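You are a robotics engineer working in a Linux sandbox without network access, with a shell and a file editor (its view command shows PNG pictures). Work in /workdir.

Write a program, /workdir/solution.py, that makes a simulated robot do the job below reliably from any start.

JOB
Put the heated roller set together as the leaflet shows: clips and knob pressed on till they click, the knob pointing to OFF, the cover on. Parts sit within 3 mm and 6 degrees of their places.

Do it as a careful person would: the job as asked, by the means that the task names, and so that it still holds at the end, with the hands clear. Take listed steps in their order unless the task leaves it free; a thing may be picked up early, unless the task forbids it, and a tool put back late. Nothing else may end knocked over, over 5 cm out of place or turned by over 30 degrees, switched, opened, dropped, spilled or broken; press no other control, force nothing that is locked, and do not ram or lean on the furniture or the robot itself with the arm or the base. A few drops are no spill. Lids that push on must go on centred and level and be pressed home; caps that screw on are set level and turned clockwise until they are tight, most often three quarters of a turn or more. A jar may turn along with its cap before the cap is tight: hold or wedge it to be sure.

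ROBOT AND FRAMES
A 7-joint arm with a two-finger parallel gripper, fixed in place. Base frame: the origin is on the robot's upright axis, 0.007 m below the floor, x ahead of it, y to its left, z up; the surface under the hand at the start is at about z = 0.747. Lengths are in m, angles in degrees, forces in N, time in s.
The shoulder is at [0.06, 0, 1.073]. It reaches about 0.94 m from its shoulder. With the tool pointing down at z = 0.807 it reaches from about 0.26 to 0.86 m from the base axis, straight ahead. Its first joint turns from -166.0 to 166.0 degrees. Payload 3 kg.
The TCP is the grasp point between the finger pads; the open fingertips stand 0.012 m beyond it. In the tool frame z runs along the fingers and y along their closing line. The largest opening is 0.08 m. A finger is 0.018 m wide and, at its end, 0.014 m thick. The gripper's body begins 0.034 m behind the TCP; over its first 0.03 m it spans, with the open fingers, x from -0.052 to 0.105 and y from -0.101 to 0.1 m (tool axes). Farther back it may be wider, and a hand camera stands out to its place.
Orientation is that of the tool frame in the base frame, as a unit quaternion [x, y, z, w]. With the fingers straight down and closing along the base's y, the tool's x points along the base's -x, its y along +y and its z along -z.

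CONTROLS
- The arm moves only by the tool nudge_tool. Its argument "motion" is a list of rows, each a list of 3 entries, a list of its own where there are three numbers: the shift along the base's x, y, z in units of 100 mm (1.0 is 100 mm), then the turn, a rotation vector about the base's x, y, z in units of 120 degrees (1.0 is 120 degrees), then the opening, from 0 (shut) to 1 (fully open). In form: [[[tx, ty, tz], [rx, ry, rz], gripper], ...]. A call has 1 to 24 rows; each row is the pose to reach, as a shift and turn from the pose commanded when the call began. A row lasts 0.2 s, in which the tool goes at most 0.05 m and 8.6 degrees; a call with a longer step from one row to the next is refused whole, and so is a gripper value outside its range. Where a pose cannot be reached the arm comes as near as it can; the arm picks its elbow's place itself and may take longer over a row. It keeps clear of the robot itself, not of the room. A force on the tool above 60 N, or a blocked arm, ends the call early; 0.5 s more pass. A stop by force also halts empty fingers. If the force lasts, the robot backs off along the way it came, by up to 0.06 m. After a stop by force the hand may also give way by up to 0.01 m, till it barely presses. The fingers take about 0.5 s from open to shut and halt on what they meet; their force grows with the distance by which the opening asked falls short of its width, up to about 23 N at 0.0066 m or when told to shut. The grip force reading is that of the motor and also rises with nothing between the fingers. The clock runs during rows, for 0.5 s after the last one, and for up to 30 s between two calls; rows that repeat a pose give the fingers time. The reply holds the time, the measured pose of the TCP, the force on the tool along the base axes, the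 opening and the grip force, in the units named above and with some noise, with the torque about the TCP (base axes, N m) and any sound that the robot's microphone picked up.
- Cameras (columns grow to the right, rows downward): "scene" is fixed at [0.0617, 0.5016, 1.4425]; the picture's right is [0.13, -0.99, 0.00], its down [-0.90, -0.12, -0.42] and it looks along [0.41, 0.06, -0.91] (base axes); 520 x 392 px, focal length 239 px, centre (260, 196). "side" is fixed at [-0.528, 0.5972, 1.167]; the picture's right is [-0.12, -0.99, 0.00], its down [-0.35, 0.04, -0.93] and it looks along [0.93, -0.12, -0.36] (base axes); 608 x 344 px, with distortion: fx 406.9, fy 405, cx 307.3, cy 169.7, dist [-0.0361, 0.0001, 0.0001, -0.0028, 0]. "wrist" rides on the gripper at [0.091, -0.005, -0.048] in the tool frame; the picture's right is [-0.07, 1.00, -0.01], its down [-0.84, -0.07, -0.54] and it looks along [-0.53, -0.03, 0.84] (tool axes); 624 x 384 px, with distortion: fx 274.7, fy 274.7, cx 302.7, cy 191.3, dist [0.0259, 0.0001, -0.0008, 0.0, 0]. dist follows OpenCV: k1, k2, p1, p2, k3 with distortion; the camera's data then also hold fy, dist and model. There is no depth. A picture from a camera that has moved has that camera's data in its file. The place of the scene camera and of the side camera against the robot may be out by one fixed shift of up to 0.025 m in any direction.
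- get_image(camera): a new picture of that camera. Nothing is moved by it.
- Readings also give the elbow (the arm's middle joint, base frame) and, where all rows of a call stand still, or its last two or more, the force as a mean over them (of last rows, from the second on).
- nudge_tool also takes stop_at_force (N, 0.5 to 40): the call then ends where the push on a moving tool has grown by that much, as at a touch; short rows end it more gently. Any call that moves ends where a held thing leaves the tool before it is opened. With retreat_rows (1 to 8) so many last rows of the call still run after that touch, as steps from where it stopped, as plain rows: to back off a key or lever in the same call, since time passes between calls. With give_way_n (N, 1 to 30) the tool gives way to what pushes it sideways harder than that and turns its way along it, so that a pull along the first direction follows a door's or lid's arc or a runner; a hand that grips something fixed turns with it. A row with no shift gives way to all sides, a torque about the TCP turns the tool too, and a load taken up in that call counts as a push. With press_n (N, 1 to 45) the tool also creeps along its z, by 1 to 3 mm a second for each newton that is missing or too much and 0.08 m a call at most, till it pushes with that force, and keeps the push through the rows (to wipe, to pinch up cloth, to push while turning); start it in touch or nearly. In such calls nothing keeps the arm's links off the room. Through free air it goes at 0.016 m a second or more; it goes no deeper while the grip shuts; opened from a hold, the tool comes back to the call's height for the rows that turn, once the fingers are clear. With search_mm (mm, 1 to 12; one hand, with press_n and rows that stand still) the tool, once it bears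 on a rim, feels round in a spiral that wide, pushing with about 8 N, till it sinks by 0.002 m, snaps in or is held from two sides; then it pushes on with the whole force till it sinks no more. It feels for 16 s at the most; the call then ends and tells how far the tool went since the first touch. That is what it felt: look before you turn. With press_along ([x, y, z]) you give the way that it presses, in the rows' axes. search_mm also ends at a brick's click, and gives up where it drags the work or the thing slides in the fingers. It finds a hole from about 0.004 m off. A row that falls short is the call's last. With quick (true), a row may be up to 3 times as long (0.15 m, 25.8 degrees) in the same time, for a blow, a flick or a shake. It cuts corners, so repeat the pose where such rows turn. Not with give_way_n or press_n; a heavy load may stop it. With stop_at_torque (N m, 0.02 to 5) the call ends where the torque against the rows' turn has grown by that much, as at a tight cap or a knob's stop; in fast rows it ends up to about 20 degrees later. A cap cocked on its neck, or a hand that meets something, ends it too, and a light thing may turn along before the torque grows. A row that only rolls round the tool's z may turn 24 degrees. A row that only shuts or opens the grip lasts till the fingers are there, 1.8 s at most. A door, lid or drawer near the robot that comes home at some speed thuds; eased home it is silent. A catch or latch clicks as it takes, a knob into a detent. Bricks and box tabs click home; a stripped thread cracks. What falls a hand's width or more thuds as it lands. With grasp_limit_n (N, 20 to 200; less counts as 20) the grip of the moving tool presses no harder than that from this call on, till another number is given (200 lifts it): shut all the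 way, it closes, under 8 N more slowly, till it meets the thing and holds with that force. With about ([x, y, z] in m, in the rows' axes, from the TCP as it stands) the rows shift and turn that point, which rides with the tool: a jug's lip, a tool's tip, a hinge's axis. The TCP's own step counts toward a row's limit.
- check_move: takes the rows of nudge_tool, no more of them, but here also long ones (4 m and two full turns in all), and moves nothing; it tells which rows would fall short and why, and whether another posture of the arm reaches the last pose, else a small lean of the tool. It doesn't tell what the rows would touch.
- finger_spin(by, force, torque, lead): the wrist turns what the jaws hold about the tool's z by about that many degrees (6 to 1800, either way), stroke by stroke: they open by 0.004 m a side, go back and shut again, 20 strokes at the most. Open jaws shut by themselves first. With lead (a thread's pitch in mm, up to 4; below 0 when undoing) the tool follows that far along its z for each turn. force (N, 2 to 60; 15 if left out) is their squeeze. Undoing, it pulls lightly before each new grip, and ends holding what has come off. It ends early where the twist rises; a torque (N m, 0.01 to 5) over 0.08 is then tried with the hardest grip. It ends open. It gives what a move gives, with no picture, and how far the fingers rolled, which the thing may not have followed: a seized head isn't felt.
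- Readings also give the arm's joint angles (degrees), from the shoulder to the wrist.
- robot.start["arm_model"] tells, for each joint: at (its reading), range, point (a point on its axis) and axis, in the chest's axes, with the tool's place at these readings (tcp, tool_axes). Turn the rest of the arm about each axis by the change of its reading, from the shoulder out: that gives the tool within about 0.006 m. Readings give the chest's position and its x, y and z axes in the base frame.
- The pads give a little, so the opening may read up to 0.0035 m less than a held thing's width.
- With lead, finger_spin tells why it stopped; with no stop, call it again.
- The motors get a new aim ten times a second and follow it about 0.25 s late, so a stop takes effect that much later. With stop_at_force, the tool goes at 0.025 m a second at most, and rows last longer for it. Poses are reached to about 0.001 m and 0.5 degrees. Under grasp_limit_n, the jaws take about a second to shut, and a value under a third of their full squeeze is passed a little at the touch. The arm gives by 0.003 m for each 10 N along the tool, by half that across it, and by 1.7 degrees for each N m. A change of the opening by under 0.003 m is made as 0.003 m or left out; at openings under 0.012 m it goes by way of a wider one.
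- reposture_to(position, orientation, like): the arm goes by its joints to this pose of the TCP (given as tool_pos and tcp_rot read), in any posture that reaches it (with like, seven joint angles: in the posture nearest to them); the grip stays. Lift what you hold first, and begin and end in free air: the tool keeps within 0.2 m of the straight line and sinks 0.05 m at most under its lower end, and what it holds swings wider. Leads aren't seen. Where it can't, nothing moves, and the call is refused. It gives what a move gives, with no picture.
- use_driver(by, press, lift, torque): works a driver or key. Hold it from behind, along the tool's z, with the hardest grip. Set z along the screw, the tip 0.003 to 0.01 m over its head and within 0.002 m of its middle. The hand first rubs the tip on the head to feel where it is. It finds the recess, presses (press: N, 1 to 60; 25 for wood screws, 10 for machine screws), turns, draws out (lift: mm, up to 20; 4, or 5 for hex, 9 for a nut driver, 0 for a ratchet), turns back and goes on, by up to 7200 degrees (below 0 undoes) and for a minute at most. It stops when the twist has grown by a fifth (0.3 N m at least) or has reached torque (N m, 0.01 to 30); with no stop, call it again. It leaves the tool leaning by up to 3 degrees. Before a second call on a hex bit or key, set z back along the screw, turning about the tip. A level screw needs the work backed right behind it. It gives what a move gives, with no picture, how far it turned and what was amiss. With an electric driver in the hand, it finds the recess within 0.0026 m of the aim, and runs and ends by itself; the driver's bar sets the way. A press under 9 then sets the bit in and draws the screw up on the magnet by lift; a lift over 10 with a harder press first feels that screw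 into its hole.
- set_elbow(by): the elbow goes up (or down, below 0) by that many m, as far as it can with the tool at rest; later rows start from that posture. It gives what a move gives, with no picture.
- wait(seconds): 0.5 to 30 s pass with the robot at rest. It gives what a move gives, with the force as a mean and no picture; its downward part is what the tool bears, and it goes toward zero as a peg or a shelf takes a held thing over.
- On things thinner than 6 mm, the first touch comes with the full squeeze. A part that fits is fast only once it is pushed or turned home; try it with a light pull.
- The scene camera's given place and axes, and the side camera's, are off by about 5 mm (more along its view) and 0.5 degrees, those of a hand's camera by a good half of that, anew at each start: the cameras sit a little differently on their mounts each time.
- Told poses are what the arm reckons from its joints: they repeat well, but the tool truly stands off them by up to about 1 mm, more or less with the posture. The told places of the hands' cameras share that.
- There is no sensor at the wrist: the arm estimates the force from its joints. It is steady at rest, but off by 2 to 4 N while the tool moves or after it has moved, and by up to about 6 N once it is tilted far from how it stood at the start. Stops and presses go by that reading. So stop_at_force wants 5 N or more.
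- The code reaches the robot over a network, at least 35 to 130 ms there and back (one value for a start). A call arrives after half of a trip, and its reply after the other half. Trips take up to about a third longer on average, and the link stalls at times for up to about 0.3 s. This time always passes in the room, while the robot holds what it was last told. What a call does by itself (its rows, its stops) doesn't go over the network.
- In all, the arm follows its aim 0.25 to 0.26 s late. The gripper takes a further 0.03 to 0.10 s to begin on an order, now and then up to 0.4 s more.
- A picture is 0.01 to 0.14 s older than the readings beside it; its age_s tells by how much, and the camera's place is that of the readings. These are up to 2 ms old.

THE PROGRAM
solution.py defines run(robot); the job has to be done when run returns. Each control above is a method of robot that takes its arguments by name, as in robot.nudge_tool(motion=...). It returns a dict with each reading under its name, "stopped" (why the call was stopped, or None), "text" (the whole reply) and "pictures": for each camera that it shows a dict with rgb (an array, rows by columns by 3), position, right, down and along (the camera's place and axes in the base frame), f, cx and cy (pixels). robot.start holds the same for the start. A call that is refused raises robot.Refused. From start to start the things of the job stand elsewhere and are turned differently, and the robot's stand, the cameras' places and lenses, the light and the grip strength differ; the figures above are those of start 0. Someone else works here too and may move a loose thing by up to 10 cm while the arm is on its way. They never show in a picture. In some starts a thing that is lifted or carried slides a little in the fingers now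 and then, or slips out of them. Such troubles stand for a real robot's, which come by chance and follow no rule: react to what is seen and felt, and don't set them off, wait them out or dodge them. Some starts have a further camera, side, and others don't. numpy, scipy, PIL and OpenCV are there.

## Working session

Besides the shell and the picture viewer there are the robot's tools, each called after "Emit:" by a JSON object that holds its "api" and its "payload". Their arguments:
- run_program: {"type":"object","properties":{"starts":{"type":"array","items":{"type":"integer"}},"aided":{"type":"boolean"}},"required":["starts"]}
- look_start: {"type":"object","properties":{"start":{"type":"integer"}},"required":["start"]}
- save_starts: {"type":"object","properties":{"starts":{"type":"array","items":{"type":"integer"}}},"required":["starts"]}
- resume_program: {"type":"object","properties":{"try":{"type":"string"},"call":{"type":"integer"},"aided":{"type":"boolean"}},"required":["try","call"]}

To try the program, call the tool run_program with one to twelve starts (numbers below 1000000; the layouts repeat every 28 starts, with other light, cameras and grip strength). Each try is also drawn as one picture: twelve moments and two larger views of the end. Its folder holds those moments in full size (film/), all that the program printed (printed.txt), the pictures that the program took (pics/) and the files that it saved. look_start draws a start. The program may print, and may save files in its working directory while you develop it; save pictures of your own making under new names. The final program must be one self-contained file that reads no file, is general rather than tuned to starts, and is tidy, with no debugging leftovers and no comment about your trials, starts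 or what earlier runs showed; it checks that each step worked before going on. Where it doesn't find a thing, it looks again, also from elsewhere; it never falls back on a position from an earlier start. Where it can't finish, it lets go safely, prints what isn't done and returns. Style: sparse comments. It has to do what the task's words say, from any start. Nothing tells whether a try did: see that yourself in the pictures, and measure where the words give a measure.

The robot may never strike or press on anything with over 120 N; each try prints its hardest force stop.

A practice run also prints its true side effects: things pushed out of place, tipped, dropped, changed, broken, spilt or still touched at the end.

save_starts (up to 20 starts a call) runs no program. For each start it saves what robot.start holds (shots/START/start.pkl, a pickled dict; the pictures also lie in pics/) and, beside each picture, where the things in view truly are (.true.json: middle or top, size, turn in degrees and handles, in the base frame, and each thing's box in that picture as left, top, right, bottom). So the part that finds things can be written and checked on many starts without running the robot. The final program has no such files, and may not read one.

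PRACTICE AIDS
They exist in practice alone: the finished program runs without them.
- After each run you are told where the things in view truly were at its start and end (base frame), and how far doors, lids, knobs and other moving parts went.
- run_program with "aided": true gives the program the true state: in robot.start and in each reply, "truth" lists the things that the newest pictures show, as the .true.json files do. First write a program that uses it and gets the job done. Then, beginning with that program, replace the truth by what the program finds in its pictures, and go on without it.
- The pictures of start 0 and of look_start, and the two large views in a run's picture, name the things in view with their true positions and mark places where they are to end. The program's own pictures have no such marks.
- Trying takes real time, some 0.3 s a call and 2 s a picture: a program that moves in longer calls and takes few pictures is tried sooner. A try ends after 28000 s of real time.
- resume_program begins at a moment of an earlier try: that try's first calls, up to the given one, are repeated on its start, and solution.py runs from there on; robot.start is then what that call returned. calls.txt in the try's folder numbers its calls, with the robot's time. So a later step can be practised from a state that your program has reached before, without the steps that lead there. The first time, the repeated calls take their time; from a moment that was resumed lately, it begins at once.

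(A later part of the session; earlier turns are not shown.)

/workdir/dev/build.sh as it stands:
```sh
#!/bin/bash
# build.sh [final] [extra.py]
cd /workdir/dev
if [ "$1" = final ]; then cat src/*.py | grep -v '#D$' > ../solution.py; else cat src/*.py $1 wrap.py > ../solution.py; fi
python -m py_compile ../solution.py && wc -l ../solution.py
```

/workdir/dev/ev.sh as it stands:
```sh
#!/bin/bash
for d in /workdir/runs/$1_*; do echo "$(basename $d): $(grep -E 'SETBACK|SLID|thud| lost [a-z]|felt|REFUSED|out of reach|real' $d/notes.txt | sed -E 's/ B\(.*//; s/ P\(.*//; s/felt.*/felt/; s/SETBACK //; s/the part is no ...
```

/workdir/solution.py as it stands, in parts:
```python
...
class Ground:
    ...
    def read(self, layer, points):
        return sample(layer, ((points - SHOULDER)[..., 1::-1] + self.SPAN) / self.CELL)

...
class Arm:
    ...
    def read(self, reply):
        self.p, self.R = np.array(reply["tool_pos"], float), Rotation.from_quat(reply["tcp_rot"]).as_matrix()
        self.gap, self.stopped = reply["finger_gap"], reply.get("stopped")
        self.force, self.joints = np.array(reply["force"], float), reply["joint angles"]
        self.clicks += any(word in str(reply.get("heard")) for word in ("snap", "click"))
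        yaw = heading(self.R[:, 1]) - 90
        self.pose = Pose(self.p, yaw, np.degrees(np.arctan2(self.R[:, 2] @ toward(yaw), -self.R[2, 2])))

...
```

Emit:
{"api": "run_program", "payload": {"starts": [58,68,76,80,81,56,57,59,61,64,69,72], "aided": true}}

```text
start 58: the program ran to its end; ended at 707 s after 487 calls; force stops 0; side effects: none; picture: runs/019_start58/film.png
truly, at the start (base frame, m): plum roller base middle [0.545, 0.375, 0.772], turned 146.0 degrees; pink set roller middle [0.463, 0.571, 0.764], turned -32.0 degrees; blue set roller middle [0.267, 0.649, 0.764], turned 169.0 degrees; pink set roller middle [0.124, 0.578, 0.764], turned -116.0 degrees; pink set roller middle [0.276, 0.534, 0.764], turned -65.0 degrees; yellow set roller middle [0.511, 0.628, 0.764], turned -62.0 degrees; blue set roller middle [0.378, 0.569, 0.764], turned 1.0 degrees; yellow set roller middle [0.372, 0.314, 0.764], turned -61.0 degrees; blue set roller middle [0.293, 0.78, 0.764], turned -112.0 degrees; yellow set roller middle [0.585, 0.509, 0.764], turned 120.0 degrees; clear roller cover middle [0.931, 0.168, 0.782], turned 137.0 degrees; teal claw clip middle [0.75, 0.333, 0.745], turned 150.0 degrees; teal claw clip middle [0.723, 0.148, 0.745], turned 128.0 degrees; teal claw clip middle [0.754, 0.078, 0.745], turned -135.0 degrees; teal claw clip middle [0.664, 0.155, 0.745], turned 37.0 degrees; cream heat knob middle [0.332, 0.492, 0.742], turned 168.0 degrees
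truly, at the end (base frame, m): plum roller base middle [0.545, 0.375, 0.772], turned 146.0 degrees; pink set roller middle [0.584, 0.286, 0.799], turned -50.0 degrees; blue set roller middle [0.509, 0.402, 0.799], turned 134.0 degrees; pink set roller middle [0.447, 0.379, 0.799], turned -120.0 degrees; pink set roller middle [0.493, 0.348, 0.799], turned -100.0 degrees; yellow set roller middle [0.472, 0.426, 0.799], turned -36.0 degrees; blue set roller middle [0.583, 0.351, 0.799], turned -19.0 degrees; yellow set roller middle [0.545, 0.376, 0.799], turned -125.0 degrees; blue set roller middle [0.538, 0.316, 0.799], turned 155.0 degrees; yellow set roller middle [0.619, 0.326, 0.799], turned 56.0 degrees; clear roller cover middle [0.532, 0.355, 0.811], turned 146.0 degrees; teal claw clip middle [0.657, 0.377, 0.78], turned -34.0 degrees; teal claw clip middle [0.588, 0.424, 0.78], turned -34.0 degrees; teal claw clip middle [0.553, 0.447, 0.78], turned -34.0 degrees; teal claw clip middle [0.622, 0.4, 0.78], turned -34.0 degrees; cream heat knob middle [0.505, 0.478, 0.773], turned 145.0 degrees
The roller set is put together.

start 68: the program ran to its end; ended at 656 s after 433 calls; force stops 0; side effects: none; picture: runs/019_start68/film.png
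truly, at the start (base frame, m): plum roller base middle [0.516, 0.589, 0.773], turned -154.0 degrees; pink set roller middle [0.639, 0.345, 0.765], turned 123.0 degrees; blue set roller middle [0.304, 0.814, 0.765], turned -153.0 degrees; pink set roller middle [0.287, 0.476, 0.765], turned 170.0 degrees; pink set roller middle [0.312, 0.577, 0.765], turned -71.0 degrees; yellow set roller middle [0.293, 0.707, 0.765], turned 151.0 degrees; blue set roller middle [0.14, 0.583, 0.765], turned -7.0 degrees; yellow set roller middle [0.406, 0.757, 0.765], turned -59.0 degrees; blue set roller middle [0.215, 0.567, 0.765], turned 19.0 degrees; yellow set roller middle [0.338, 0.691, 0.765], turned 175.0 degrees; clear roller cover middle [0.891, 0.195, 0.783], turned 130.0 degrees; teal claw clip middle [0.71, 0.101, 0.744], turned -133.0 degrees; teal claw clip middle [0.576, 0.325, 0.744], turned -111.0 degrees; teal claw clip middle [0.568, 0.215, 0.744], turned 141.0 degrees; teal claw clip middle [0.646, 0.108, 0.744], turned -170.0 degrees; cream heat knob middle [0.708, 0.166, 0.742], turned -8.0 degrees
truly, at the end (base frame, m): plum roller base middle [0.493, 0.56, 0.773], turned -154.0 degrees; pink set roller middle [0.491, 0.5, 0.801], turned 149.0 degrees; blue set roller middle [0.543, 0.525, 0.801], turned -156.0 degrees; pink set roller middle [0.439, 0.474, 0.801], turned 151.0 degrees; pink set roller middle [0.594, 0.55, 0.801], turned -90.0 degrees; yellow set roller middle [0.409, 0.521, 0.801], turned 43.0 degrees; blue set roller middle [0.451, 0.542, 0.801], turned -25.0 degrees; yellow set roller middle [0.576, 0.603, 0.801], turned -152.0 degrees; blue set roller middle [0.534, 0.583, 0.801], turned 45.0 degrees; yellow set roller middle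 [0.493, 0.562, 0.801], turned 110.0 degrees; clear roller cover middle [0.504, 0.537, 0.813], turned -154.0 degrees; teal claw clip middle [0.432, 0.605, 0.781], turned 26.0 degrees; teal claw clip middle [0.549, 0.662, 0.781], turned -153.0 degrees; teal claw clip middle [0.51, 0.643, 0.781], turned -154.0 degrees; teal claw clip middle [0.471, 0.624, 0.781], turned 27.0 degrees; cream heat knob middle [0.379, 0.577, 0.774], turned -154.0 degrees
The roller set is put together.

start 76: the program ran to its end; ended at 862 s after 564 calls; force stops 0; side effects: none; picture: runs/019_start76/film.png
truly, at the start (base frame, m): plum roller base middle [0.604, -0.147, 0.779], turned -10.0 degrees; pink set roller middle [0.687, 0.005, 0.771], turned -82.0 degrees; blue set roller middle [0.72, 0.139, 0.771], turned -59.0 degrees; pink set roller middle [0.602, 0.066, 0.771], turned -96.0 degrees; pink set roller middle [0.586, 0.198, 0.771], turned 95.0 degrees; yellow set roller middle [0.435, 0.12, 0.771], turned 94.0 degrees; blue set roller middle [0.385, -0.115, 0.771], turned -156.0 degrees; yellow set roller middle [0.685, 0.179, 0.771], turned 118.0 degrees; blue set roller middle [0.462, 0.066, 0.771], turned -76.0 degrees; yellow set roller middle [0.554, 0.268, 0.771], turned -144.0 degrees; clear roller cover middle [0.581, -0.376, 0.789], turned -26.0 degrees; teal claw clip middle [0.44, -0.29, 0.752], turned -150.0 degrees; teal claw clip middle [0.547, 0.073, 0.752], turned -154.0 degrees; teal claw clip middle [0.401, -0.23, 0.752], turned 68.0 degrees; teal claw clip middle [0.356, -0.152, 0.752], turned -138.0 degrees; cream heat knob middle [0.321, -0.408, 0.749], turned -174.0 degrees
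truly, at the end (base frame, m): plum roller base middle [0.604, -0.147, 0.779], turned -10.0 degrees; pink set roller middle [0.693, -0.111, 0.806], turned -92.0 degrees; blue set roller middle [0.56, -0.141, 0.806], turned 155.0 degrees; pink set roller middle [0.639, -0.101, 0.806], turned -120.0 degrees; pink set roller middle [0.531, -0.083, 0.806], turned 55.0 degrees; yellow set roller middle [0.691, -0.163, 0.806], turned -9.0 degrees; blue set roller middle [0.647, -0.157, 0.806], turned -106.0 degrees; yellow set roller middle [0.604, -0.149, 0.806], turned 108.0 degrees; blue set roller middle [0.585, -0.092, 0.806], turned -130.0 degrees; yellow set roller middle [0.517, -0.134, 0.806], turned -155.0 degrees; clear roller cover middle [0.609, -0.122, 0.817], turned -10.0 degrees; teal claw clip middle [0.504, -0.195, 0.786], turned -9.0 degrees; teal claw clip middle [0.627, -0.216, 0.786], turned -10.0 degrees; teal claw clip middle [0.586, -0.209, 0.786], turned -10.0 degrees; teal claw clip middle [0.545, -0.202, 0.786], turned 170.0 degrees; cream heat knob middle [0.683, -0.223, 0.779], turned -10.0 degrees
The roller set is put together.

start 80: the program ran to its end; ended at 874 s after 576 calls; force stops 0; side effects: none; picture: runs/019_start80/film.png
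truly, at the start (base frame, m): plum roller base middle [0.605, 0.467, 0.783], turned -145.0 degrees; pink set roller middle [0.412, 0.644, 0.775], turned 61.0 degrees; blue set roller middle [0.482, 0.328, 0.775], turned -115.0 degrees; pink set roller middle [0.191, 0.629, 0.775], turned -32.0 degrees; pink set roller middle [0.6, 0.676, 0.775], turned -43.0 degrees; yellow set roller middle [0.271, 0.569, 0.775], turned 99.0 degrees; blue set roller middle [0.485, 0.616, 0.775], turned -172.0 degrees; yellow set roller middle [0.308, 0.697, 0.775], turned 144.0 degrees; blue set roller middle [0.463, 0.555, 0.775], turned 20.0 degrees; yellow set roller middle [0.283, 0.773, 0.775], turned 58.0 degrees; clear roller cover middle [0.881, 0.287, 0.793], turned 140.0 degrees; teal claw clip middle [0.73, 0.263, 0.756], turned -29.0 degrees; teal claw clip middle [0.808, 0.097, 0.756], turned -21.0 degrees; teal claw clip middle [0.764, -0.022, 0.756], turned -88.0 degrees; teal claw clip middle [0.668, 0.18, 0.756], turned 121.0 degrees; cream heat knob middle [0.834, 0.198, 0.754], turned -96.0 degrees
truly, at the end (base frame, m): plum roller base middle [0.605, 0.467, 0.783], turned -145.0 degrees; pink set roller middle [0.612, 0.41, 0.81], turned 35.0 degrees; blue set roller middle [0.64, 0.494, 0.81], turned -139.0 degrees; pink set roller middle [0.568, 0.379, 0.81], turned -86.0 degrees; pink set roller middle [0.7, 0.473, 0.81], turned -39.0 degrees; yellow set roller middle [0.675, 0.52, 0.81], turned 90.0 degrees; blue set roller middle [0.568, 0.443, 0.81], turned -152.0 degrees; yellow set roller middle [0.604, 0.469, 0.81], turned 176.0 degrees; blue set roller middle [0.657, 0.441, 0.81], turned 10.0 degrees; yellow set roller middle [0.532, 0.418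, 0.81], turned -41.0 degrees; clear roller cover middle [0.619, 0.448, 0.821], turned -145.0 degrees; teal claw clip middle [0.642, 0.571, 0.79], turned 35.0 degrees; teal claw clip middle [0.575, 0.524, 0.79], turned 35.0 degrees; teal claw clip middle [0.541, 0.5, 0.79], turned -145.0 degrees; teal claw clip middle [0.608, 0.547, 0.79], turned 34.0 degrees; cream heat knob middle [0.496, 0.466, 0.784], turned -144.0 degrees
The roller set is put together.

start 81: the program ran to its end; ended at 691 s after 461 calls; force stops 0; side effects: none; picture: runs/019_start81/film.png
truly, at the start (base frame, m): plum roller base middle [0.46, 0.358, 0.778], turned -165.0 degrees; pink set roller middle [0.14, 0.588, 0.769], turned 6.0 degrees; blue set roller middle [0.081, 0.695, 0.769], turned -49.0 degrees; pink set roller middle [0.202, 0.672, 0.769], turned -37.0 degrees; pink set roller middle [0.134, 0.701, 0.769], turned 146.0 degrees; yellow set roller middle [0.18, 0.504, 0.769], turned 146.0 degrees; blue set roller middle [0.298, 0.834, 0.769], turned 155.0 degrees; yellow set roller middle [0.259, 0.803, 0.769], turned -4.0 degrees; blue set roller middle [0.239, 0.574, 0.769], turned 102.0 degrees; yellow set roller middle [0.218, 0.399, 0.769], turned 40.0 degrees; clear roller cover middle [0.789, 0.325, 0.788], turned 71.0 degrees; teal claw clip middle [0.32, 0.494, 0.749], turned 33.0 degrees; teal claw clip middle [0.632, 0.082, 0.749], turned -18.0 degrees; teal claw clip middle [0.511, 0.15, 0.749], turned -177.0 degrees; teal claw clip middle [0.673, -0.025, 0.749], turned -114.0 degrees; cream heat knob middle [0.625, 0.162, 0.747], turned 78.0 degrees
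truly, at the end (base frame, m): plum roller base middle [0.46, 0.358, 0.778], turned -165.0 degrees; pink set roller middle [0.556, 0.33, 0.805], turned -40.0 degrees; blue set roller middle [0.415, 0.348, 0.805], turned -79.0 degrees; pink set roller middle [0.447, 0.3, 0.805], turned -82.0 degrees; pink set roller middle [0.392, 0.286, 0.805], turned 71.0 degrees; yellow set roller middle [0.459, 0.361, 0.805], turned 100.0 degrees; blue set roller middle [0.501, 0.315, 0.805], turned 169.0 degrees; yellow set roller middle [0.371, 0.337, 0.805], turned -94.0 degrees; blue set roller middle [0.504, 0.372, 0.805], turned 28.0 degrees; yellow set roller middle [0.548, 0.384, 0.805], turned 10.0 degrees; clear roller cover middle [0.468, 0.334, 0.817], turned 15.0 degrees; teal claw clip middle [0.534, 0.447, 0.785], turned 15.0 degrees; teal claw clip middle [0.451, 0.425, 0.785], turned -166.0 degrees; teal claw clip middle [0.492, 0.436, 0.785], turned 15.0 degrees; teal claw clip middle [0.409, 0.414, 0.785], turned -165.0 degrees; cream heat knob middle [0.353, 0.396, 0.778], turned -165.0 degrees
The roller set is put together.

start 56: the program ran to its end; ended at 816 s after 526 calls; force stops 0; side effects: none; picture: runs/019_start56/film.png
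truly, at the start (base frame, m): plum roller base middle [0.366, 0.461, 0.786], turned 44.0 degrees; pink set roller middle [0.123, 0.466, 0.777], turned -63.0 degrees; blue set roller middle [0.32, 0.669, 0.777], turned 110.0 degrees; pink set roller middle [0.08, 0.799, 0.777], turned -110.0 degrees; pink set roller middle [-0.028, 0.602, 0.777], turned -28.0 degrees; yellow set roller middle [0.328, 0.78, 0.777], turned 163.0 degrees; blue set roller middle [0.272, 0.712, 0.777], turned -19.0 degrees; yellow set roller middle [0.287, 0.319, 0.777], turned -119.0 degrees; blue set roller middle [0.005, 0.705, 0.777], turned 57.0 degrees; yellow set roller middle [0.128, 0.556, 0.777], turned -111.0 degrees; clear roller cover middle [0.673, 0.298, 0.796], turned -6.0 degrees; teal claw clip middle [0.448, 0.191, 0.757], turned -116.0 degrees; teal claw clip middle [0.472, 0.26, 0.757], turned -139.0 degrees; teal claw clip middle [0.623, 0.158, 0.757], turned -144.0 degrees; teal claw clip middle [0.579, 0.092, 0.757], turned 162.0 degrees; cream heat knob middle [0.607, 0.494, 0.755], turned -18.0 degrees
truly, at the end (base frame, m): plum roller base middle [0.366, 0.461, 0.786], turned 44.0 degrees; pink set roller middle [0.391, 0.558, 0.814], turned -93.0 degrees; blue set roller middle [0.401, 0.492, 0.814], turned 121.0 degrees; pink set roller middle [0.351, 0.519, 0.814], turned -146.0 degrees; pink set roller middle [0.268, 0.44, 0.814], turned -59.0 degrees; yellow set roller middle [0.301, 0.395, 0.814], turned 162.0 degrees; blue set roller middle [0.309, 0.479, 0.814], turned -19.0 degrees; yellow set roller middle [0.434, 0.523, 0.814], turned 164.0 degrees; blue set roller middle [0.335, 0.427, 0.814], turned 71.0 degrees; yellow set roller middle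 [0.367, 0.46, 0.814], turned -148.0 degrees; clear roller cover middle [0.349, 0.48, 0.826], turned 44.0 degrees; teal claw clip middle [0.407, 0.408, 0.793], turned 44.0 degrees; teal claw clip middle [0.438, 0.438, 0.793], turned 44.0 degrees; teal claw clip middle [0.376, 0.378, 0.793], turned 44.0 degrees; teal claw clip middle [0.345, 0.348, 0.793], turned -136.0 degrees; cream heat knob middle [0.479, 0.48, 0.786], turned 44.0 degrees
The roller set is put together.

start 57: the program ran to its end; ended at 766 s after 483 calls; force stops 0; side effects: none; picture: runs/019_start57/film.png
truly, at the start (base frame, m): plum roller base middle [0.428, 0.421, 0.776], turned -33.0 degrees; pink set roller middle [0.412, 0.759, 0.768], turned 25.0 degrees; blue set roller middle [0.173, 0.425, 0.768], turned -64.0 degrees; pink set roller middle [0.469, 0.572, 0.768], turned -16.0 degrees; pink set roller middle [0.222, 0.728, 0.768], turned 117.0 degrees; yellow set roller middle [0.175, 0.574, 0.768], turned 102.0 degrees; blue set roller middle [0.564, 0.486, 0.768], turned -16.0 degrees; yellow set roller middle [0.314, 0.314, 0.768], turned 152.0 degrees; blue set roller middle [0.219, 0.476, 0.768], turned -164.0 degrees; yellow set roller middle [0.389, 0.637, 0.768], turned 178.0 degrees; clear roller cover middle [0.736, 0.002, 0.786], turned -84.0 degrees; teal claw clip middle [0.437, 0.226, 0.748], turned -148.0 degrees; teal claw clip middle [0.556, 0.063, 0.748], turned -129.0 degrees; teal claw clip middle [0.468, 0.119, 0.748], turned -100.0 degrees; teal claw clip middle [0.602, 0.301, 0.748], turned -152.0 degrees; cream heat knob middle [0.267, 0.302, 0.746], turned -119.0 degrees
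truly, at the end (base frame, m): plum roller base middle [0.394, 0.392, 0.776], turned -32.0 degrees; pink set roller middle [0.444, 0.421, 0.803], turned 81.0 degrees; blue set roller middle [0.431, 0.367, 0.803], turned -97.0 degrees; pink set roller middle [0.491, 0.392, 0.803], turned -33.0 degrees; pink set roller middle [0.351, 0.479, 0.803], turned 100.0 degrees; yellow set roller middle [0.317, 0.437, 0.803], turned 9.0 degrees; blue set roller middle [0.355, 0.414, 0.803], turned -17.0 degrees; yellow set roller middle [0.468, 0.344, 0.803], turned 179.0 degrees; blue set roller middle [0.398, 0.45, 0.803], turned -151.0 degrees; yellow set roller middle [0.392, 0.39, 0.803], turned 86.0 degrees; clear roller cover middle [0.406, 0.413, 0.814], turned -32.0 degrees; teal claw clip middle [0.353, 0.341, 0.783], turned 148.0 degrees; teal claw clip middle [0.282, 0.385, 0.783], turned 149.0 degrees; teal claw clip middle [0.389, 0.319, 0.783], turned 148.0 degrees; teal claw clip middle [0.318, 0.363, 0.783], turned 148.0 degrees; cream heat knob middle [0.438, 0.291, 0.776], turned -33.0 degrees
The roller set is put together.

start 59: the program ran to its end; ended at 671 s after 444 calls; force stops 0; side effects: none; picture: runs/019_start59/film.png
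truly, at the start (base frame, m): plum roller base middle [0.515, 0.482, 0.775], turned -72.0 degrees; pink set roller middle [0.273, 0.518, 0.767], turned -26.0 degrees; blue set roller middle [0.238, 0.654, 0.767], turned 1.0 degrees; pink set roller middle [0.387, 0.685, 0.767], turned -101.0 degrees; pink set roller middle [0.152, 0.543, 0.767], turned 175.0 degrees; yellow set roller middle [0.205, 0.823, 0.767], turned 37.0 degrees; blue set roller middle [0.204, 0.439, 0.767], turned -164.0 degrees; yellow set roller middle [0.296, 0.366, 0.767], turned -40.0 degrees; blue set roller middle [0.281, 0.764, 0.767], turned 73.0 degrees; yellow set roller middle [0.15, 0.781, 0.767], turned -91.0 degrees; clear roller cover middle [0.841, 0.367, 0.786], turned -143.0 degrees; teal claw clip middle [0.638, 0.202, 0.747], turned 123.0 degrees; teal claw clip middle [0.695, 0.118, 0.747], turned -173.0 degrees; teal claw clip middle [0.374, 0.335, 0.747], turned -52.0 degrees; teal claw clip middle [0.537, 0.174, 0.747], turned -23.0 degrees; cream heat knob middle [0.452, 0.261, 0.744], turned -20.0 degrees
truly, at the end (base frame, m): plum roller base middle [0.516, 0.482, 0.775], turned -72.0 degrees; pink set roller middle [0.576, 0.471, 0.804], turned -53.0 degrees; blue set roller middle [0.5, 0.526, 0.804], turned -41.0 degrees; pink set roller middle [0.54, 0.581, 0.804], turned -114.0 degrees; pink set roller middle [0.593, 0.416, 0.804], turned 133.0 degrees; yellow set roller middle [0.514, 0.482, 0.804], turned 74.0 degrees; blue set roller middle [0.557, 0.526, 0.804], turned 168.0 degrees; yellow set roller middle [0.486, 0.57, 0.804], turned 38.0 degrees; blue set roller middle [0.528, 0.438, 0.804], turned 31.0 degrees; yellow set roller middle [0.542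, 0.393, 0.804], turned -133.0 degrees; clear roller cover middle [0.54, 0.491, 0.816], turned -72.0 degrees; teal claw clip middle [0.449, 0.469, 0.783], turned -73.0 degrees; teal claw clip middle [0.462, 0.427, 0.783], turned -73.0 degrees; teal claw clip middle [0.422, 0.552, 0.783], turned 107.0 degrees; teal claw clip middle [0.436, 0.511, 0.783], turned 108.0 degrees; cream heat knob middle [0.482, 0.371, 0.776], turned -74.0 degrees
The roller set is put together.

start 61: the program ran to its end; ended at 703 s after 468 calls; force stops 0; side effects: none; picture: runs/019_start61/film.png
truly, at the start (base frame, m): plum roller base middle [0.588, 0.111, 0.775], turned -89.0 degrees; pink set roller middle [0.608, 0.543, 0.767], turned 76.0 degrees; blue set roller middle [0.439, 0.301, 0.767], turned 89.0 degrees; pink set roller middle [0.432, 0.438, 0.767], turned 141.0 degrees; pink set roller middle [0.392, 0.331, 0.767], turned -47.0 degrees; yellow set roller middle [0.669, 0.307, 0.767], turned 86.0 degrees; blue set roller middle [0.425, 0.547, 0.767], turned 51.0 degrees; yellow set roller middle [0.584, 0.395, 0.767], turned -45.0 degrees; blue set roller middle [0.399, 0.157, 0.767], turned 177.0 degrees; yellow set roller middle [0.61, 0.339, 0.767], turned -64.0 degrees; clear roller cover middle [0.672, -0.099, 0.786], turned 9.0 degrees; teal claw clip middle [0.356, 0.195, 0.746], turned 92.0 degrees; teal claw clip middle [0.48, -0.076, 0.746], turned -92.0 degrees; teal claw clip middle [0.635, -0.343, 0.746], turned 132.0 degrees; teal claw clip middle [0.564, -0.335, 0.746], turned 38.0 degrees; cream heat knob middle [0.428, -0.108, 0.744], turned -2.0 degrees
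truly, at the end (base frame, m): plum roller base middle [0.588, 0.111, 0.775], turned -89.0 degrees; pink set roller middle [0.643, 0.025, 0.804], turned 62.0 degrees; blue set roller middle [0.586, 0.157, 0.804], turned 59.0 degrees; pink set roller middle [0.642, 0.082, 0.804], turned 98.0 degrees; pink set roller middle [0.64, 0.198, 0.804], turned -106.0 degrees; yellow set roller middle [0.585, 0.204, 0.804], turned 108.0 degrees; blue set roller middle [0.587, 0.064, 0.804], turned -39.0 degrees; yellow set roller middle [0.587, 0.017, 0.804], turned -59.0 degrees; blue set roller middle [0.642, 0.14, 0.804], turned 178.0 degrees; yellow set roller middle [0.587, 0.11, 0.804], turned -3.0 degrees; clear roller cover middle [0.614, 0.111, 0.815], turned 91.0 degrees; teal claw clip middle [0.52, 0.162, 0.783], turned 91.0 degrees; teal claw clip middle [0.52, 0.205, 0.783], turned 92.0 degrees; teal claw clip middle [0.521, 0.074, 0.783], turned 91.0 degrees; teal claw clip middle [0.521, 0.118, 0.783], turned -89.0 degrees; cream heat knob middle [0.524, 0.015, 0.776], turned -90.0 degrees
The roller set is put together.

start 64: the program ran to its end; ended at 950 s after 629 calls; force stops 0; side effects: none; picture: runs/019_start64/film.png
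truly, at the start (base frame, m): plum roller base middle [0.539, 0.467, 0.771], turned -47.0 degrees; pink set roller middle [0.574, 0.654, 0.763], turned 20.0 degrees; blue set roller middle [0.336, 0.627, 0.763], turned 110.0 degrees; pink set roller middle [0.375, 0.326, 0.763], turned 74.0 degrees; pink set roller middle [0.334, 0.713, 0.763], turned 81.0 degrees; yellow set roller middle [0.201, 0.687, 0.763], turned -30.0 degrees; blue set roller middle [0.517, 0.766, 0.763], turned 95.0 degrees; yellow set roller middle [0.184, 0.567, 0.763], turned -120.0 degrees; blue set roller middle [0.32, 0.494, 0.763], turned -167.0 degrees; yellow set roller middle [0.636, 0.556, 0.763], turned 34.0 degrees; clear roller cover middle [0.86, 0.296, 0.781], turned -19.0 degrees; teal claw clip middle [0.626, 0.238, 0.743], turned -161.0 degrees; teal claw clip middle [0.448, 0.36, 0.743], turned -153.0 degrees; teal claw clip middle [0.574, 0.176, 0.743], turned 147.0 degrees; teal claw clip middle [0.429, 0.269, 0.743], turned 144.0 degrees; cream heat knob middle [0.707, 0.228, 0.74], turned -13.0 degrees
truly, at the end (base frame, m): plum roller base middle [0.539, 0.467, 0.771], turned -46.0 degrees; pink set roller middle [0.519, 0.565, 0.799], turned 63.0 degrees; blue set roller middle [0.506, 0.499, 0.799], turned -121.0 degrees; pink set roller middle [0.636, 0.443, 0.799], turned 73.0 degrees; pink set roller middle [0.597, 0.483, 0.799], turned 80.0 degrees; yellow set roller middle [0.538, 0.466, 0.799], turned -151.0 degrees; blue set roller middle [0.57, 0.432, 0.799], turned 96.0 degrees; yellow set roller middle [0.601, 0.4, 0.799], turned -136.0 degrees; blue set roller middle [0.558, 0.524, 0.799], turned -154.0 degrees; yellow set roller middle [0.475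, 0.532, 0.799], turned 3.0 degrees; clear roller cover middle [0.558, 0.484, 0.81], turned 134.0 degrees; teal claw clip middle [0.516, 0.396, 0.778], turned -46.0 degrees; teal claw clip middle [0.427, 0.489, 0.778], turned 135.0 degrees; teal claw clip middle [0.486, 0.427, 0.778], turned -46.0 degrees; teal claw clip middle [0.457, 0.458, 0.778], turned 134.0 degrees; cream heat knob middle [0.558, 0.355, 0.771], turned -46.0 degrees
The roller set is put together.

start 69: the program ran to its end; ended at 715 s after 471 calls; force stops 0; side effects: none; picture: runs/019_start69/film.png
truly, at the start (base frame, m): plum roller base middle [0.544, 0.295, 0.788], turned 138.0 degrees; pink set roller middle [0.499, 0.502, 0.78], turned -23.0 degrees; blue set roller middle [0.226, 0.663, 0.78], turned -78.0 degrees; pink set roller middle [0.428, 0.646, 0.78], turned 167.0 degrees; pink set roller middle [0.269, 0.397, 0.78], turned -172.0 degrees; yellow set roller middle [0.229, 0.556, 0.78], turned -15.0 degrees; blue set roller middle [0.396, 0.549, 0.78], turned -116.0 degrees; yellow set roller middle [0.458, 0.436, 0.78], turned -45.0 degrees; blue set roller middle [0.29, 0.566, 0.78], turned -176.0 degrees; yellow set roller middle [0.539, 0.554, 0.78], turned -62.0 degrees; clear roller cover middle [0.796, 0.053, 0.799], turned -40.0 degrees; teal claw clip middle [0.58, 0.096, 0.76], turned -140.0 degrees; teal claw clip middle [0.595, -0.052, 0.76], turned 74.0 degrees; teal claw clip middle [0.642, -0.143, 0.76], turned -43.0 degrees; teal claw clip middle [0.464, 0.176, 0.76], turned -82.0 degrees; cream heat knob middle [0.357, 0.279, 0.758], turned -179.0 degrees
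truly, at the end (base frame, m): plum roller base middle [0.544, 0.295, 0.788], turned 138.0 degrees; pink set roller middle [0.573, 0.199, 0.816], turned -50.0 degrees; blue set roller middle [0.53, 0.237, 0.816], turned -165.0 degrees; pink set roller middle [0.445, 0.312, 0.816], turned -174.0 degrees; pink set roller middle [0.488, 0.274, 0.816], turned 161.0 degrees; yellow set roller middle [0.477, 0.357, 0.816], turned -12.0 degrees; blue set roller middle [0.579, 0.266, 0.816], turned -144.0 degrees; yellow set roller middle [0.614, 0.236, 0.816], turned -102.0 degrees; blue set roller middle [0.512, 0.326, 0.816], turned 172.0 degrees; yellow set roller middle [0.545, 0.296, 0.816], turned -148.0 degrees; clear roller cover middle [0.527, 0.276, 0.828], turned -42.0 degrees; teal claw clip middle [0.626, 0.31, 0.796], turned 139.0 degrees; teal claw clip middle [0.594, 0.339, 0.796], turned 139.0 degrees; teal claw clip middle [0.562, 0.368, 0.796], turned -42.0 degrees; teal claw clip middle [0.658, 0.282, 0.796], turned -42.0 degrees; cream heat knob middle [0.517, 0.405, 0.789], turned 138.0 degrees
The roller set is put together.

start 72: the program ran to its end; ended at 729 s after 461 calls; force stops 0; side effects: none; picture: runs/019_start72/film.png
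truly, at the start (base frame, m): plum roller base middle [0.591, 0.358, 0.778], turned -49.0 degrees; pink set roller middle [0.416, 0.273, 0.77], turned 174.0 degrees; blue set roller middle [0.418, 0.363, 0.77], turned 96.0 degrees; pink set roller middle [0.357, 0.547, 0.77], turned -49.0 degrees; pink set roller middle [0.452, 0.629, 0.77], turned -22.0 degrees; yellow set roller middle [0.345, 0.444, 0.77], turned -3.0 degrees; blue set roller middle [0.293, 0.594, 0.77], turned -66.0 degrees; yellow set roller middle [0.371, 0.624, 0.77], turned 15.0 degrees; blue set roller middle [0.604, 0.562, 0.77], turned 117.0 degrees; yellow set roller middle [0.467, 0.578, 0.77], turned -52.0 degrees; clear roller cover middle [0.821, 0.041, 0.788], turned -57.0 degrees; teal claw clip middle [0.725, 0.43, 0.751], turned -142.0 degrees; teal claw clip middle [0.8, 0.217, 0.751], turned 150.0 degrees; teal claw clip middle [0.682, 0.059, 0.751], turned -126.0 degrees; teal claw clip middle [0.603, -0.023, 0.751], turned -51.0 degrees; cream heat knob middle [0.694, -0.077, 0.749], turned 6.0 degrees
truly, at the end (base frame, m): plum roller base middle [0.558, 0.335, 0.778], turned -50.0 degrees; pink set roller middle [0.649, 0.306, 0.804], turned 155.0 degrees; blue set roller middle [0.585, 0.301, 0.804], turned 77.0 degrees; pink set roller middle [0.545, 0.43, 0.804], turned -72.0 degrees; pink set roller middle [0.614, 0.347, 0.804], turned -12.0 degrees; yellow set roller middle [0.557, 0.334, 0.804], turned -96.0 degrees; blue set roller middle [0.529, 0.367, 0.804], turned -88.0 degrees; yellow set roller middle [0.501, 0.401, 0.804], turned -81.0 degrees; blue set roller middle [0.58, 0.388, 0.804], turned 158.0 degrees; yellow set roller middle [0.613, 0.267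, 0.804], turned -40.0 degrees; clear roller cover middle [0.576, 0.35, 0.816], turned -50.0 degrees; teal claw clip middle [0.452, 0.363, 0.785], turned 130.0 degrees; teal claw clip middle [0.531, 0.269, 0.785], turned 130.0 degrees; teal claw clip middle [0.505, 0.3, 0.785], turned -50.0 degrees; teal claw clip middle [0.478, 0.332, 0.785], turned 130.0 degrees; cream heat knob middle [0.568, 0.227, 0.778], turned -50.0 degrees
The roller set is put together.
```

```bash
cd /workdir; dev/ev.sh 019 | cut -c1-420; ls runs/019_start58 runs/019_start58/film | head -40; ls dev
```

```text
019_start56: 53 pink roller DROP;208 clip DROP;302 clip DROP;470 knob moved;479 SLID;526 real 948 cpu 121;
019_start57: 223 clip moved;292 clip the part could not be gripped;387 clip moved;483 real 891 cpu 102;
019_start58: 122 SLID;139 felt;220 SLID;279 SLID;343 clip moved;463 cover moved;487 real 888 cpu 90;
019_start59: 204 HEARD thud;205 clip DROP;282 HEARD thud;283 clip DROP;310 clip moved;355 clip moved;399 SLID;444 real 832 cpu 89;
019_start61: 122 HEARD thud;123 blue roller DROP;157 yellow roller DROP;392 SLID;468 real 876 cpu 101;
019_start64: 104 blue roller DROP;130 blue roller moved;402 HEARD thud;403 clip DROP;494 clip moved;564 felt;591 HEARD thud;592 cover DROP;629 real 1122 cpu 133;
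019_start68: 260 SLID;433 real 819 cpu 83;
019_start69: 301 clip the part could not be gripped;471 real 858 cpu 96;
019_start72: 191 SLID;254 clip moved;461 real 891 cpu 110;
019_start76: 121 HEARD thud;122 blue roller DROP;143 blue roller DROP;185 blue roller moved;407 clip DROP;516 SLID;564 real 1037 cpu 159;
019_start80: 38 SLID;169 HEARD thud;170 yellow roller DROP;197 yellow roller moved;255 SLID;432 HEARD thud;433 clip DROP;474 clip moved;509 knob moved;576 real 1032 cpu 120;
019_start81: 316 SLID;461 real 827 cpu 84;
runs/019_start58:
calls.txt
film
film.png
log.pkl
notes.txt
pics
printed.txt
solution.py

runs/019_start58/film:
00_0s.png
01_25s.png
02_88s.png
03_113s.png
04_143s.png
05_177s.png
06_240s.png
07_299s.png
08_372s.png
09_465s.png
10_605s.png
11_707s.png
baseP.json
build.sh
cal.pkl
calall.py
col.pkl
col2.pkl
colstat.py
common.py
cov.pkl
cov.py
ds.py
e.py
ed.py
ev.sh
fitbase.py
fitheld.py
fitparts.py
leafH.pkl
leafchk.py
leafpose.pkl
leafpose.py
mkres.py
odd.pkl
odd.py
oddres.pkl
show.py
slides.py
src
src_012
src_013
src_016
src_018
src_019pre
t.py
t2.py
tbase.py
tcov.py
tdet.py
tdrop.py
tfalse.py
tfound.py
theld.py
tknob.py
tnear.py
todd.py
todd2.py
tplan.py
wrap.py
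x1.py
xdrop.py
xdrop2.py
xlib.py
xres.py
```

```bash
cd /workdir; cp -r dev/src dev/src_019; awk '$1>=215 && $1<=320' runs/019_start57/notes.txt | grep -vE ' (press|seated|held|HEARD)' | cut -c1-170; echo; awk '$1>=285 && $1<=325' runs/019_start69/notes.txt | grep -vE ' (press|seated|held|HEARD)'| cut -c1-170; cat dev/show.py
```

```text
220 plan clip B(0.5448 0.1853 0.7535 t0 y-49) P(r0.52 az21 z0.774 tw-70 p0) 16 0 4 P(r0.46 az44 z0.803 tw104 p0) None
223 SETBACK clip the part is not where it was
225 repostured [20.3, -17.0, 0.5, 136.7, 0.4, 60.0, -0.2]
226 plan clip B(0.4675 0.1168 0.7474 t90 y-99) P(r0.42 az16 z0.751 tw65 p0) 16 0 5 P(r0.43 az22 z0.751 tw30 p-0) -7.16e-07
231 gripped 0.1 [0.0 0.6 0.0] [-1.6 1.0 -1.2]
239 plan clip B(0.4595 0.1595 0.7474 t90 y-128) P(r0.43 az22 z0.751 tw30 p0) 16 0 4 P(r0.45 az17 z0.751 tw30 p0) 4.59e-11
245 gripped -0.6 [0.1 0.1 0.7] [-0.2 1.0 0.2]
253 plan clip B(0.4899 0.1300 0.7474 t90 y-133) P(r0.45 az17 z0.754 tw-60 p22) 16 0 9 P(r0.50 az78 z0.758 tw20 p-55) -55
259 gripped -0.4 [-0.5 -0.1 0.7] [-0.7 -1.1 -0.6]
268 plan clip B(0.1615 0.4832 0.7535 t0 y9) P(r0.49 az78 z0.774 tw-70 p0) 16 0 4 P(r0.46 az44 z0.803 tw104 p0) None
274 gripped -1.2 [0.8 0.1 0.5] [-0.7 -0.4 -1.8]
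281 lowered [-0.1 -0.3 -1.2] [-0.4 0.4 -3.1]
286 plan clip B(0.5522 0.1881 0.7535 t0 y-52) P(r0.53 az21 z0.774 tw107 p0) 16 0 4 P(r0.45 az49 z0.803 tw98 p0) None
291 gripped -20.1 [-0.2 0.3 -0.7] [-0.3 0.2 -1.5]
292 SETBACK clip the part could not be gripped
295 glimpsed clip 2.59 B(0.4944 0.1344 0.7535 t0 y132)
297 glimpsed clip 2.39 B(0.4949 0.1354 0.7535 t0 y132)
300 glimpsed clip 2.32 B(0.4922 0.1348 0.7535 t0 y134)
302 glimpsed clip 2.09 B(0.4944 0.1363 0.7535 t0 y134)
302 found clip 2.33 B(0.4944 0.1344 0.7535 t0 y132)
303 plan clip B(0.4944 0.1344 0.7535 t0 y132) P(r0.45 az17 z0.774 tw-65 p0) 16 0 4 P(r0.45 az49 z0.803 tw98 p-0) None
309 gripped -1.2 [0.1 -0.1 0.2] [-1.3 0.3 -3.1]
317 lowered [-0.2 -0.2 -1.0] [0.0 -1.9 -5.0]

288 touch clip P(r0.65 az29 z0.825 tw109 p0) [0.0 0.2 1.2] [-1.7 1.9 2.6]
295 plan clip B(0.5961 -0.0532 0.7604 t90 y74) P(r0.54 az-6 z0.767 tw170 p22) 16 0 9 P(r0.56 az60 z0.771 tw20 p-55) -55
300 gripped -32 [0.3 -0.4 -0.0] [-1.1 1.7 -1.8]
301 SETBACK clip the part could not be gripped
305 glimpsed clip 2.64 B(0.5549 -0.1201 0.7604 t90 y77)
307 glimpsed clip 2.56 B(0.5543 -0.1202 0.7604 t90 y76)
310 glimpsed clip 2.63 B(0.5544 -0.1200 0.7604 t90 y77)
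312 glimpsed clip 2.52 B(0.5539 -0.1199 0.7604 t90 y77)
312 found clip 2.6 B(0.5549 -0.1201 0.7604 t90 y77)
313 plan clip B(0.5549 -0.1201 0.7604 t90 y77) P(r0.51 az-14 z0.764 tw1 p0) 16 0 3 P(r0.52 az1 z0.764 tw180 p-0) -5.61e-07
319 gripped 0.2 [0.1 0.1 -0.2] [0.9 1.5 -2.2]
from ds import *
import sys
r=Run(sys.argv[1]); ims=[]
for a in sys.argv[2:]:
    n=max(k for k in r.pics() if k<=int(a.rstrip('r'))); v=r.view(n)
    im=np.ascontiguousarray(overlay(v,[] if a[-1]=='r' else v.bodies,zoom=1.1)[::-1,::-1]); cv2.putText(im,str(n),(5,20),0,.7,(255,255,0),2); ims.append(im)
save('a.png',grid(ims,2))
```

```bash
cd /workdir/dev; ./build.sh final; python -m pyflakes ../solution.py 2>&1 | head; awk 'length>120 {print FILENAME": "FNR": "length}' src/*.py | wc -l; grep -n -v '#D$' src/*.py | awk -F: '{s=$0; sub(/^[^:]*:[^:]*:/,"",s); if (length(s)>120) print $1":"$2":"length(s)}' | tr '\n' ' '; python - <<'EOF'
import ast,re,collections
s=open('/workdir/solution.py').read(); t=ast.parse(s)
words=collections.Counter(re.findall(r'[A-Za-z_]\w*',s))
for n in ast.walk(t):
    if isinstance(n,(ast.FunctionDef,ast.ClassDef)) and words[n.name]<2: print('unused',n.name)
    if isinstance(n,ast.FunctionDef):
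        st={x.id for x in ast.walk(n) if isinstance(x,ast.Name) and isinstance(x.ctx,ast.Store)}|{a.arg for a in n.args.args}
        ld={x.id for x in ast.walk(n) if isinstance(x,ast.Name) and isinstance(x.ctx,ast.Load)}
        if st-ld-{'_','self'}: print(n.name,'unused',st-ld-{'_','self'})
        top={m.name for m in t.body if isinstance(m,(ast.FunctionDef,ast.ClassDef))}
        if st&top: print(n.name,'shadows',st&top)
for n in t.body:
    if isinstance(n,ast.Assign):
        for x in ast.walk(n.targets[0]):
            if isinstance(x,ast.Name) and words[x.id]<2: print('unused const',x.id)
at=collections.Counter((x.attr,type(x.ctx).__name__) for x in ast.walk(t) if isinstance(x,ast.Attribute))
print([a for a,c in at if c=='Store' and (a,'Load') not in at])
print([m.name for c in t.body if isinstance(c,ast.ClassDef) for m in c.body if isinstance(m,ast.FunctionDef) and (m.name,'Load') not in at and m.name!='__init__'])
print(s.count('"""')//2, len(re.findall(r'#',s)))
EOF
```

```text
1671 ../solution.py
python3.13: No module named pyflakes
19
src/10_geom.py:163:124 src/20_models.py:13:126 src/20_models.py:19:125 src/20_models.py:20:122 src/20_models.py:26:122 src/30_vision.py:214:121 src/40_detect.py:73:121 src/40_detect.py:275:127 src/60_plan.py:86:130 src/60_plan.py:178:123 src/60_plan.py:189:124 src/60_plan.py:195:126 src/70_job.py:3:125 src/70_job.py:179:123 src/70_job.py:227:122 src/70_job.py:228:122 turn shadows {'rotvec'}
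trace shadows {'first'}
unused run
match shadows {'evidence'}
follow_base shadows {'around'}
[]
[]
98 7
```

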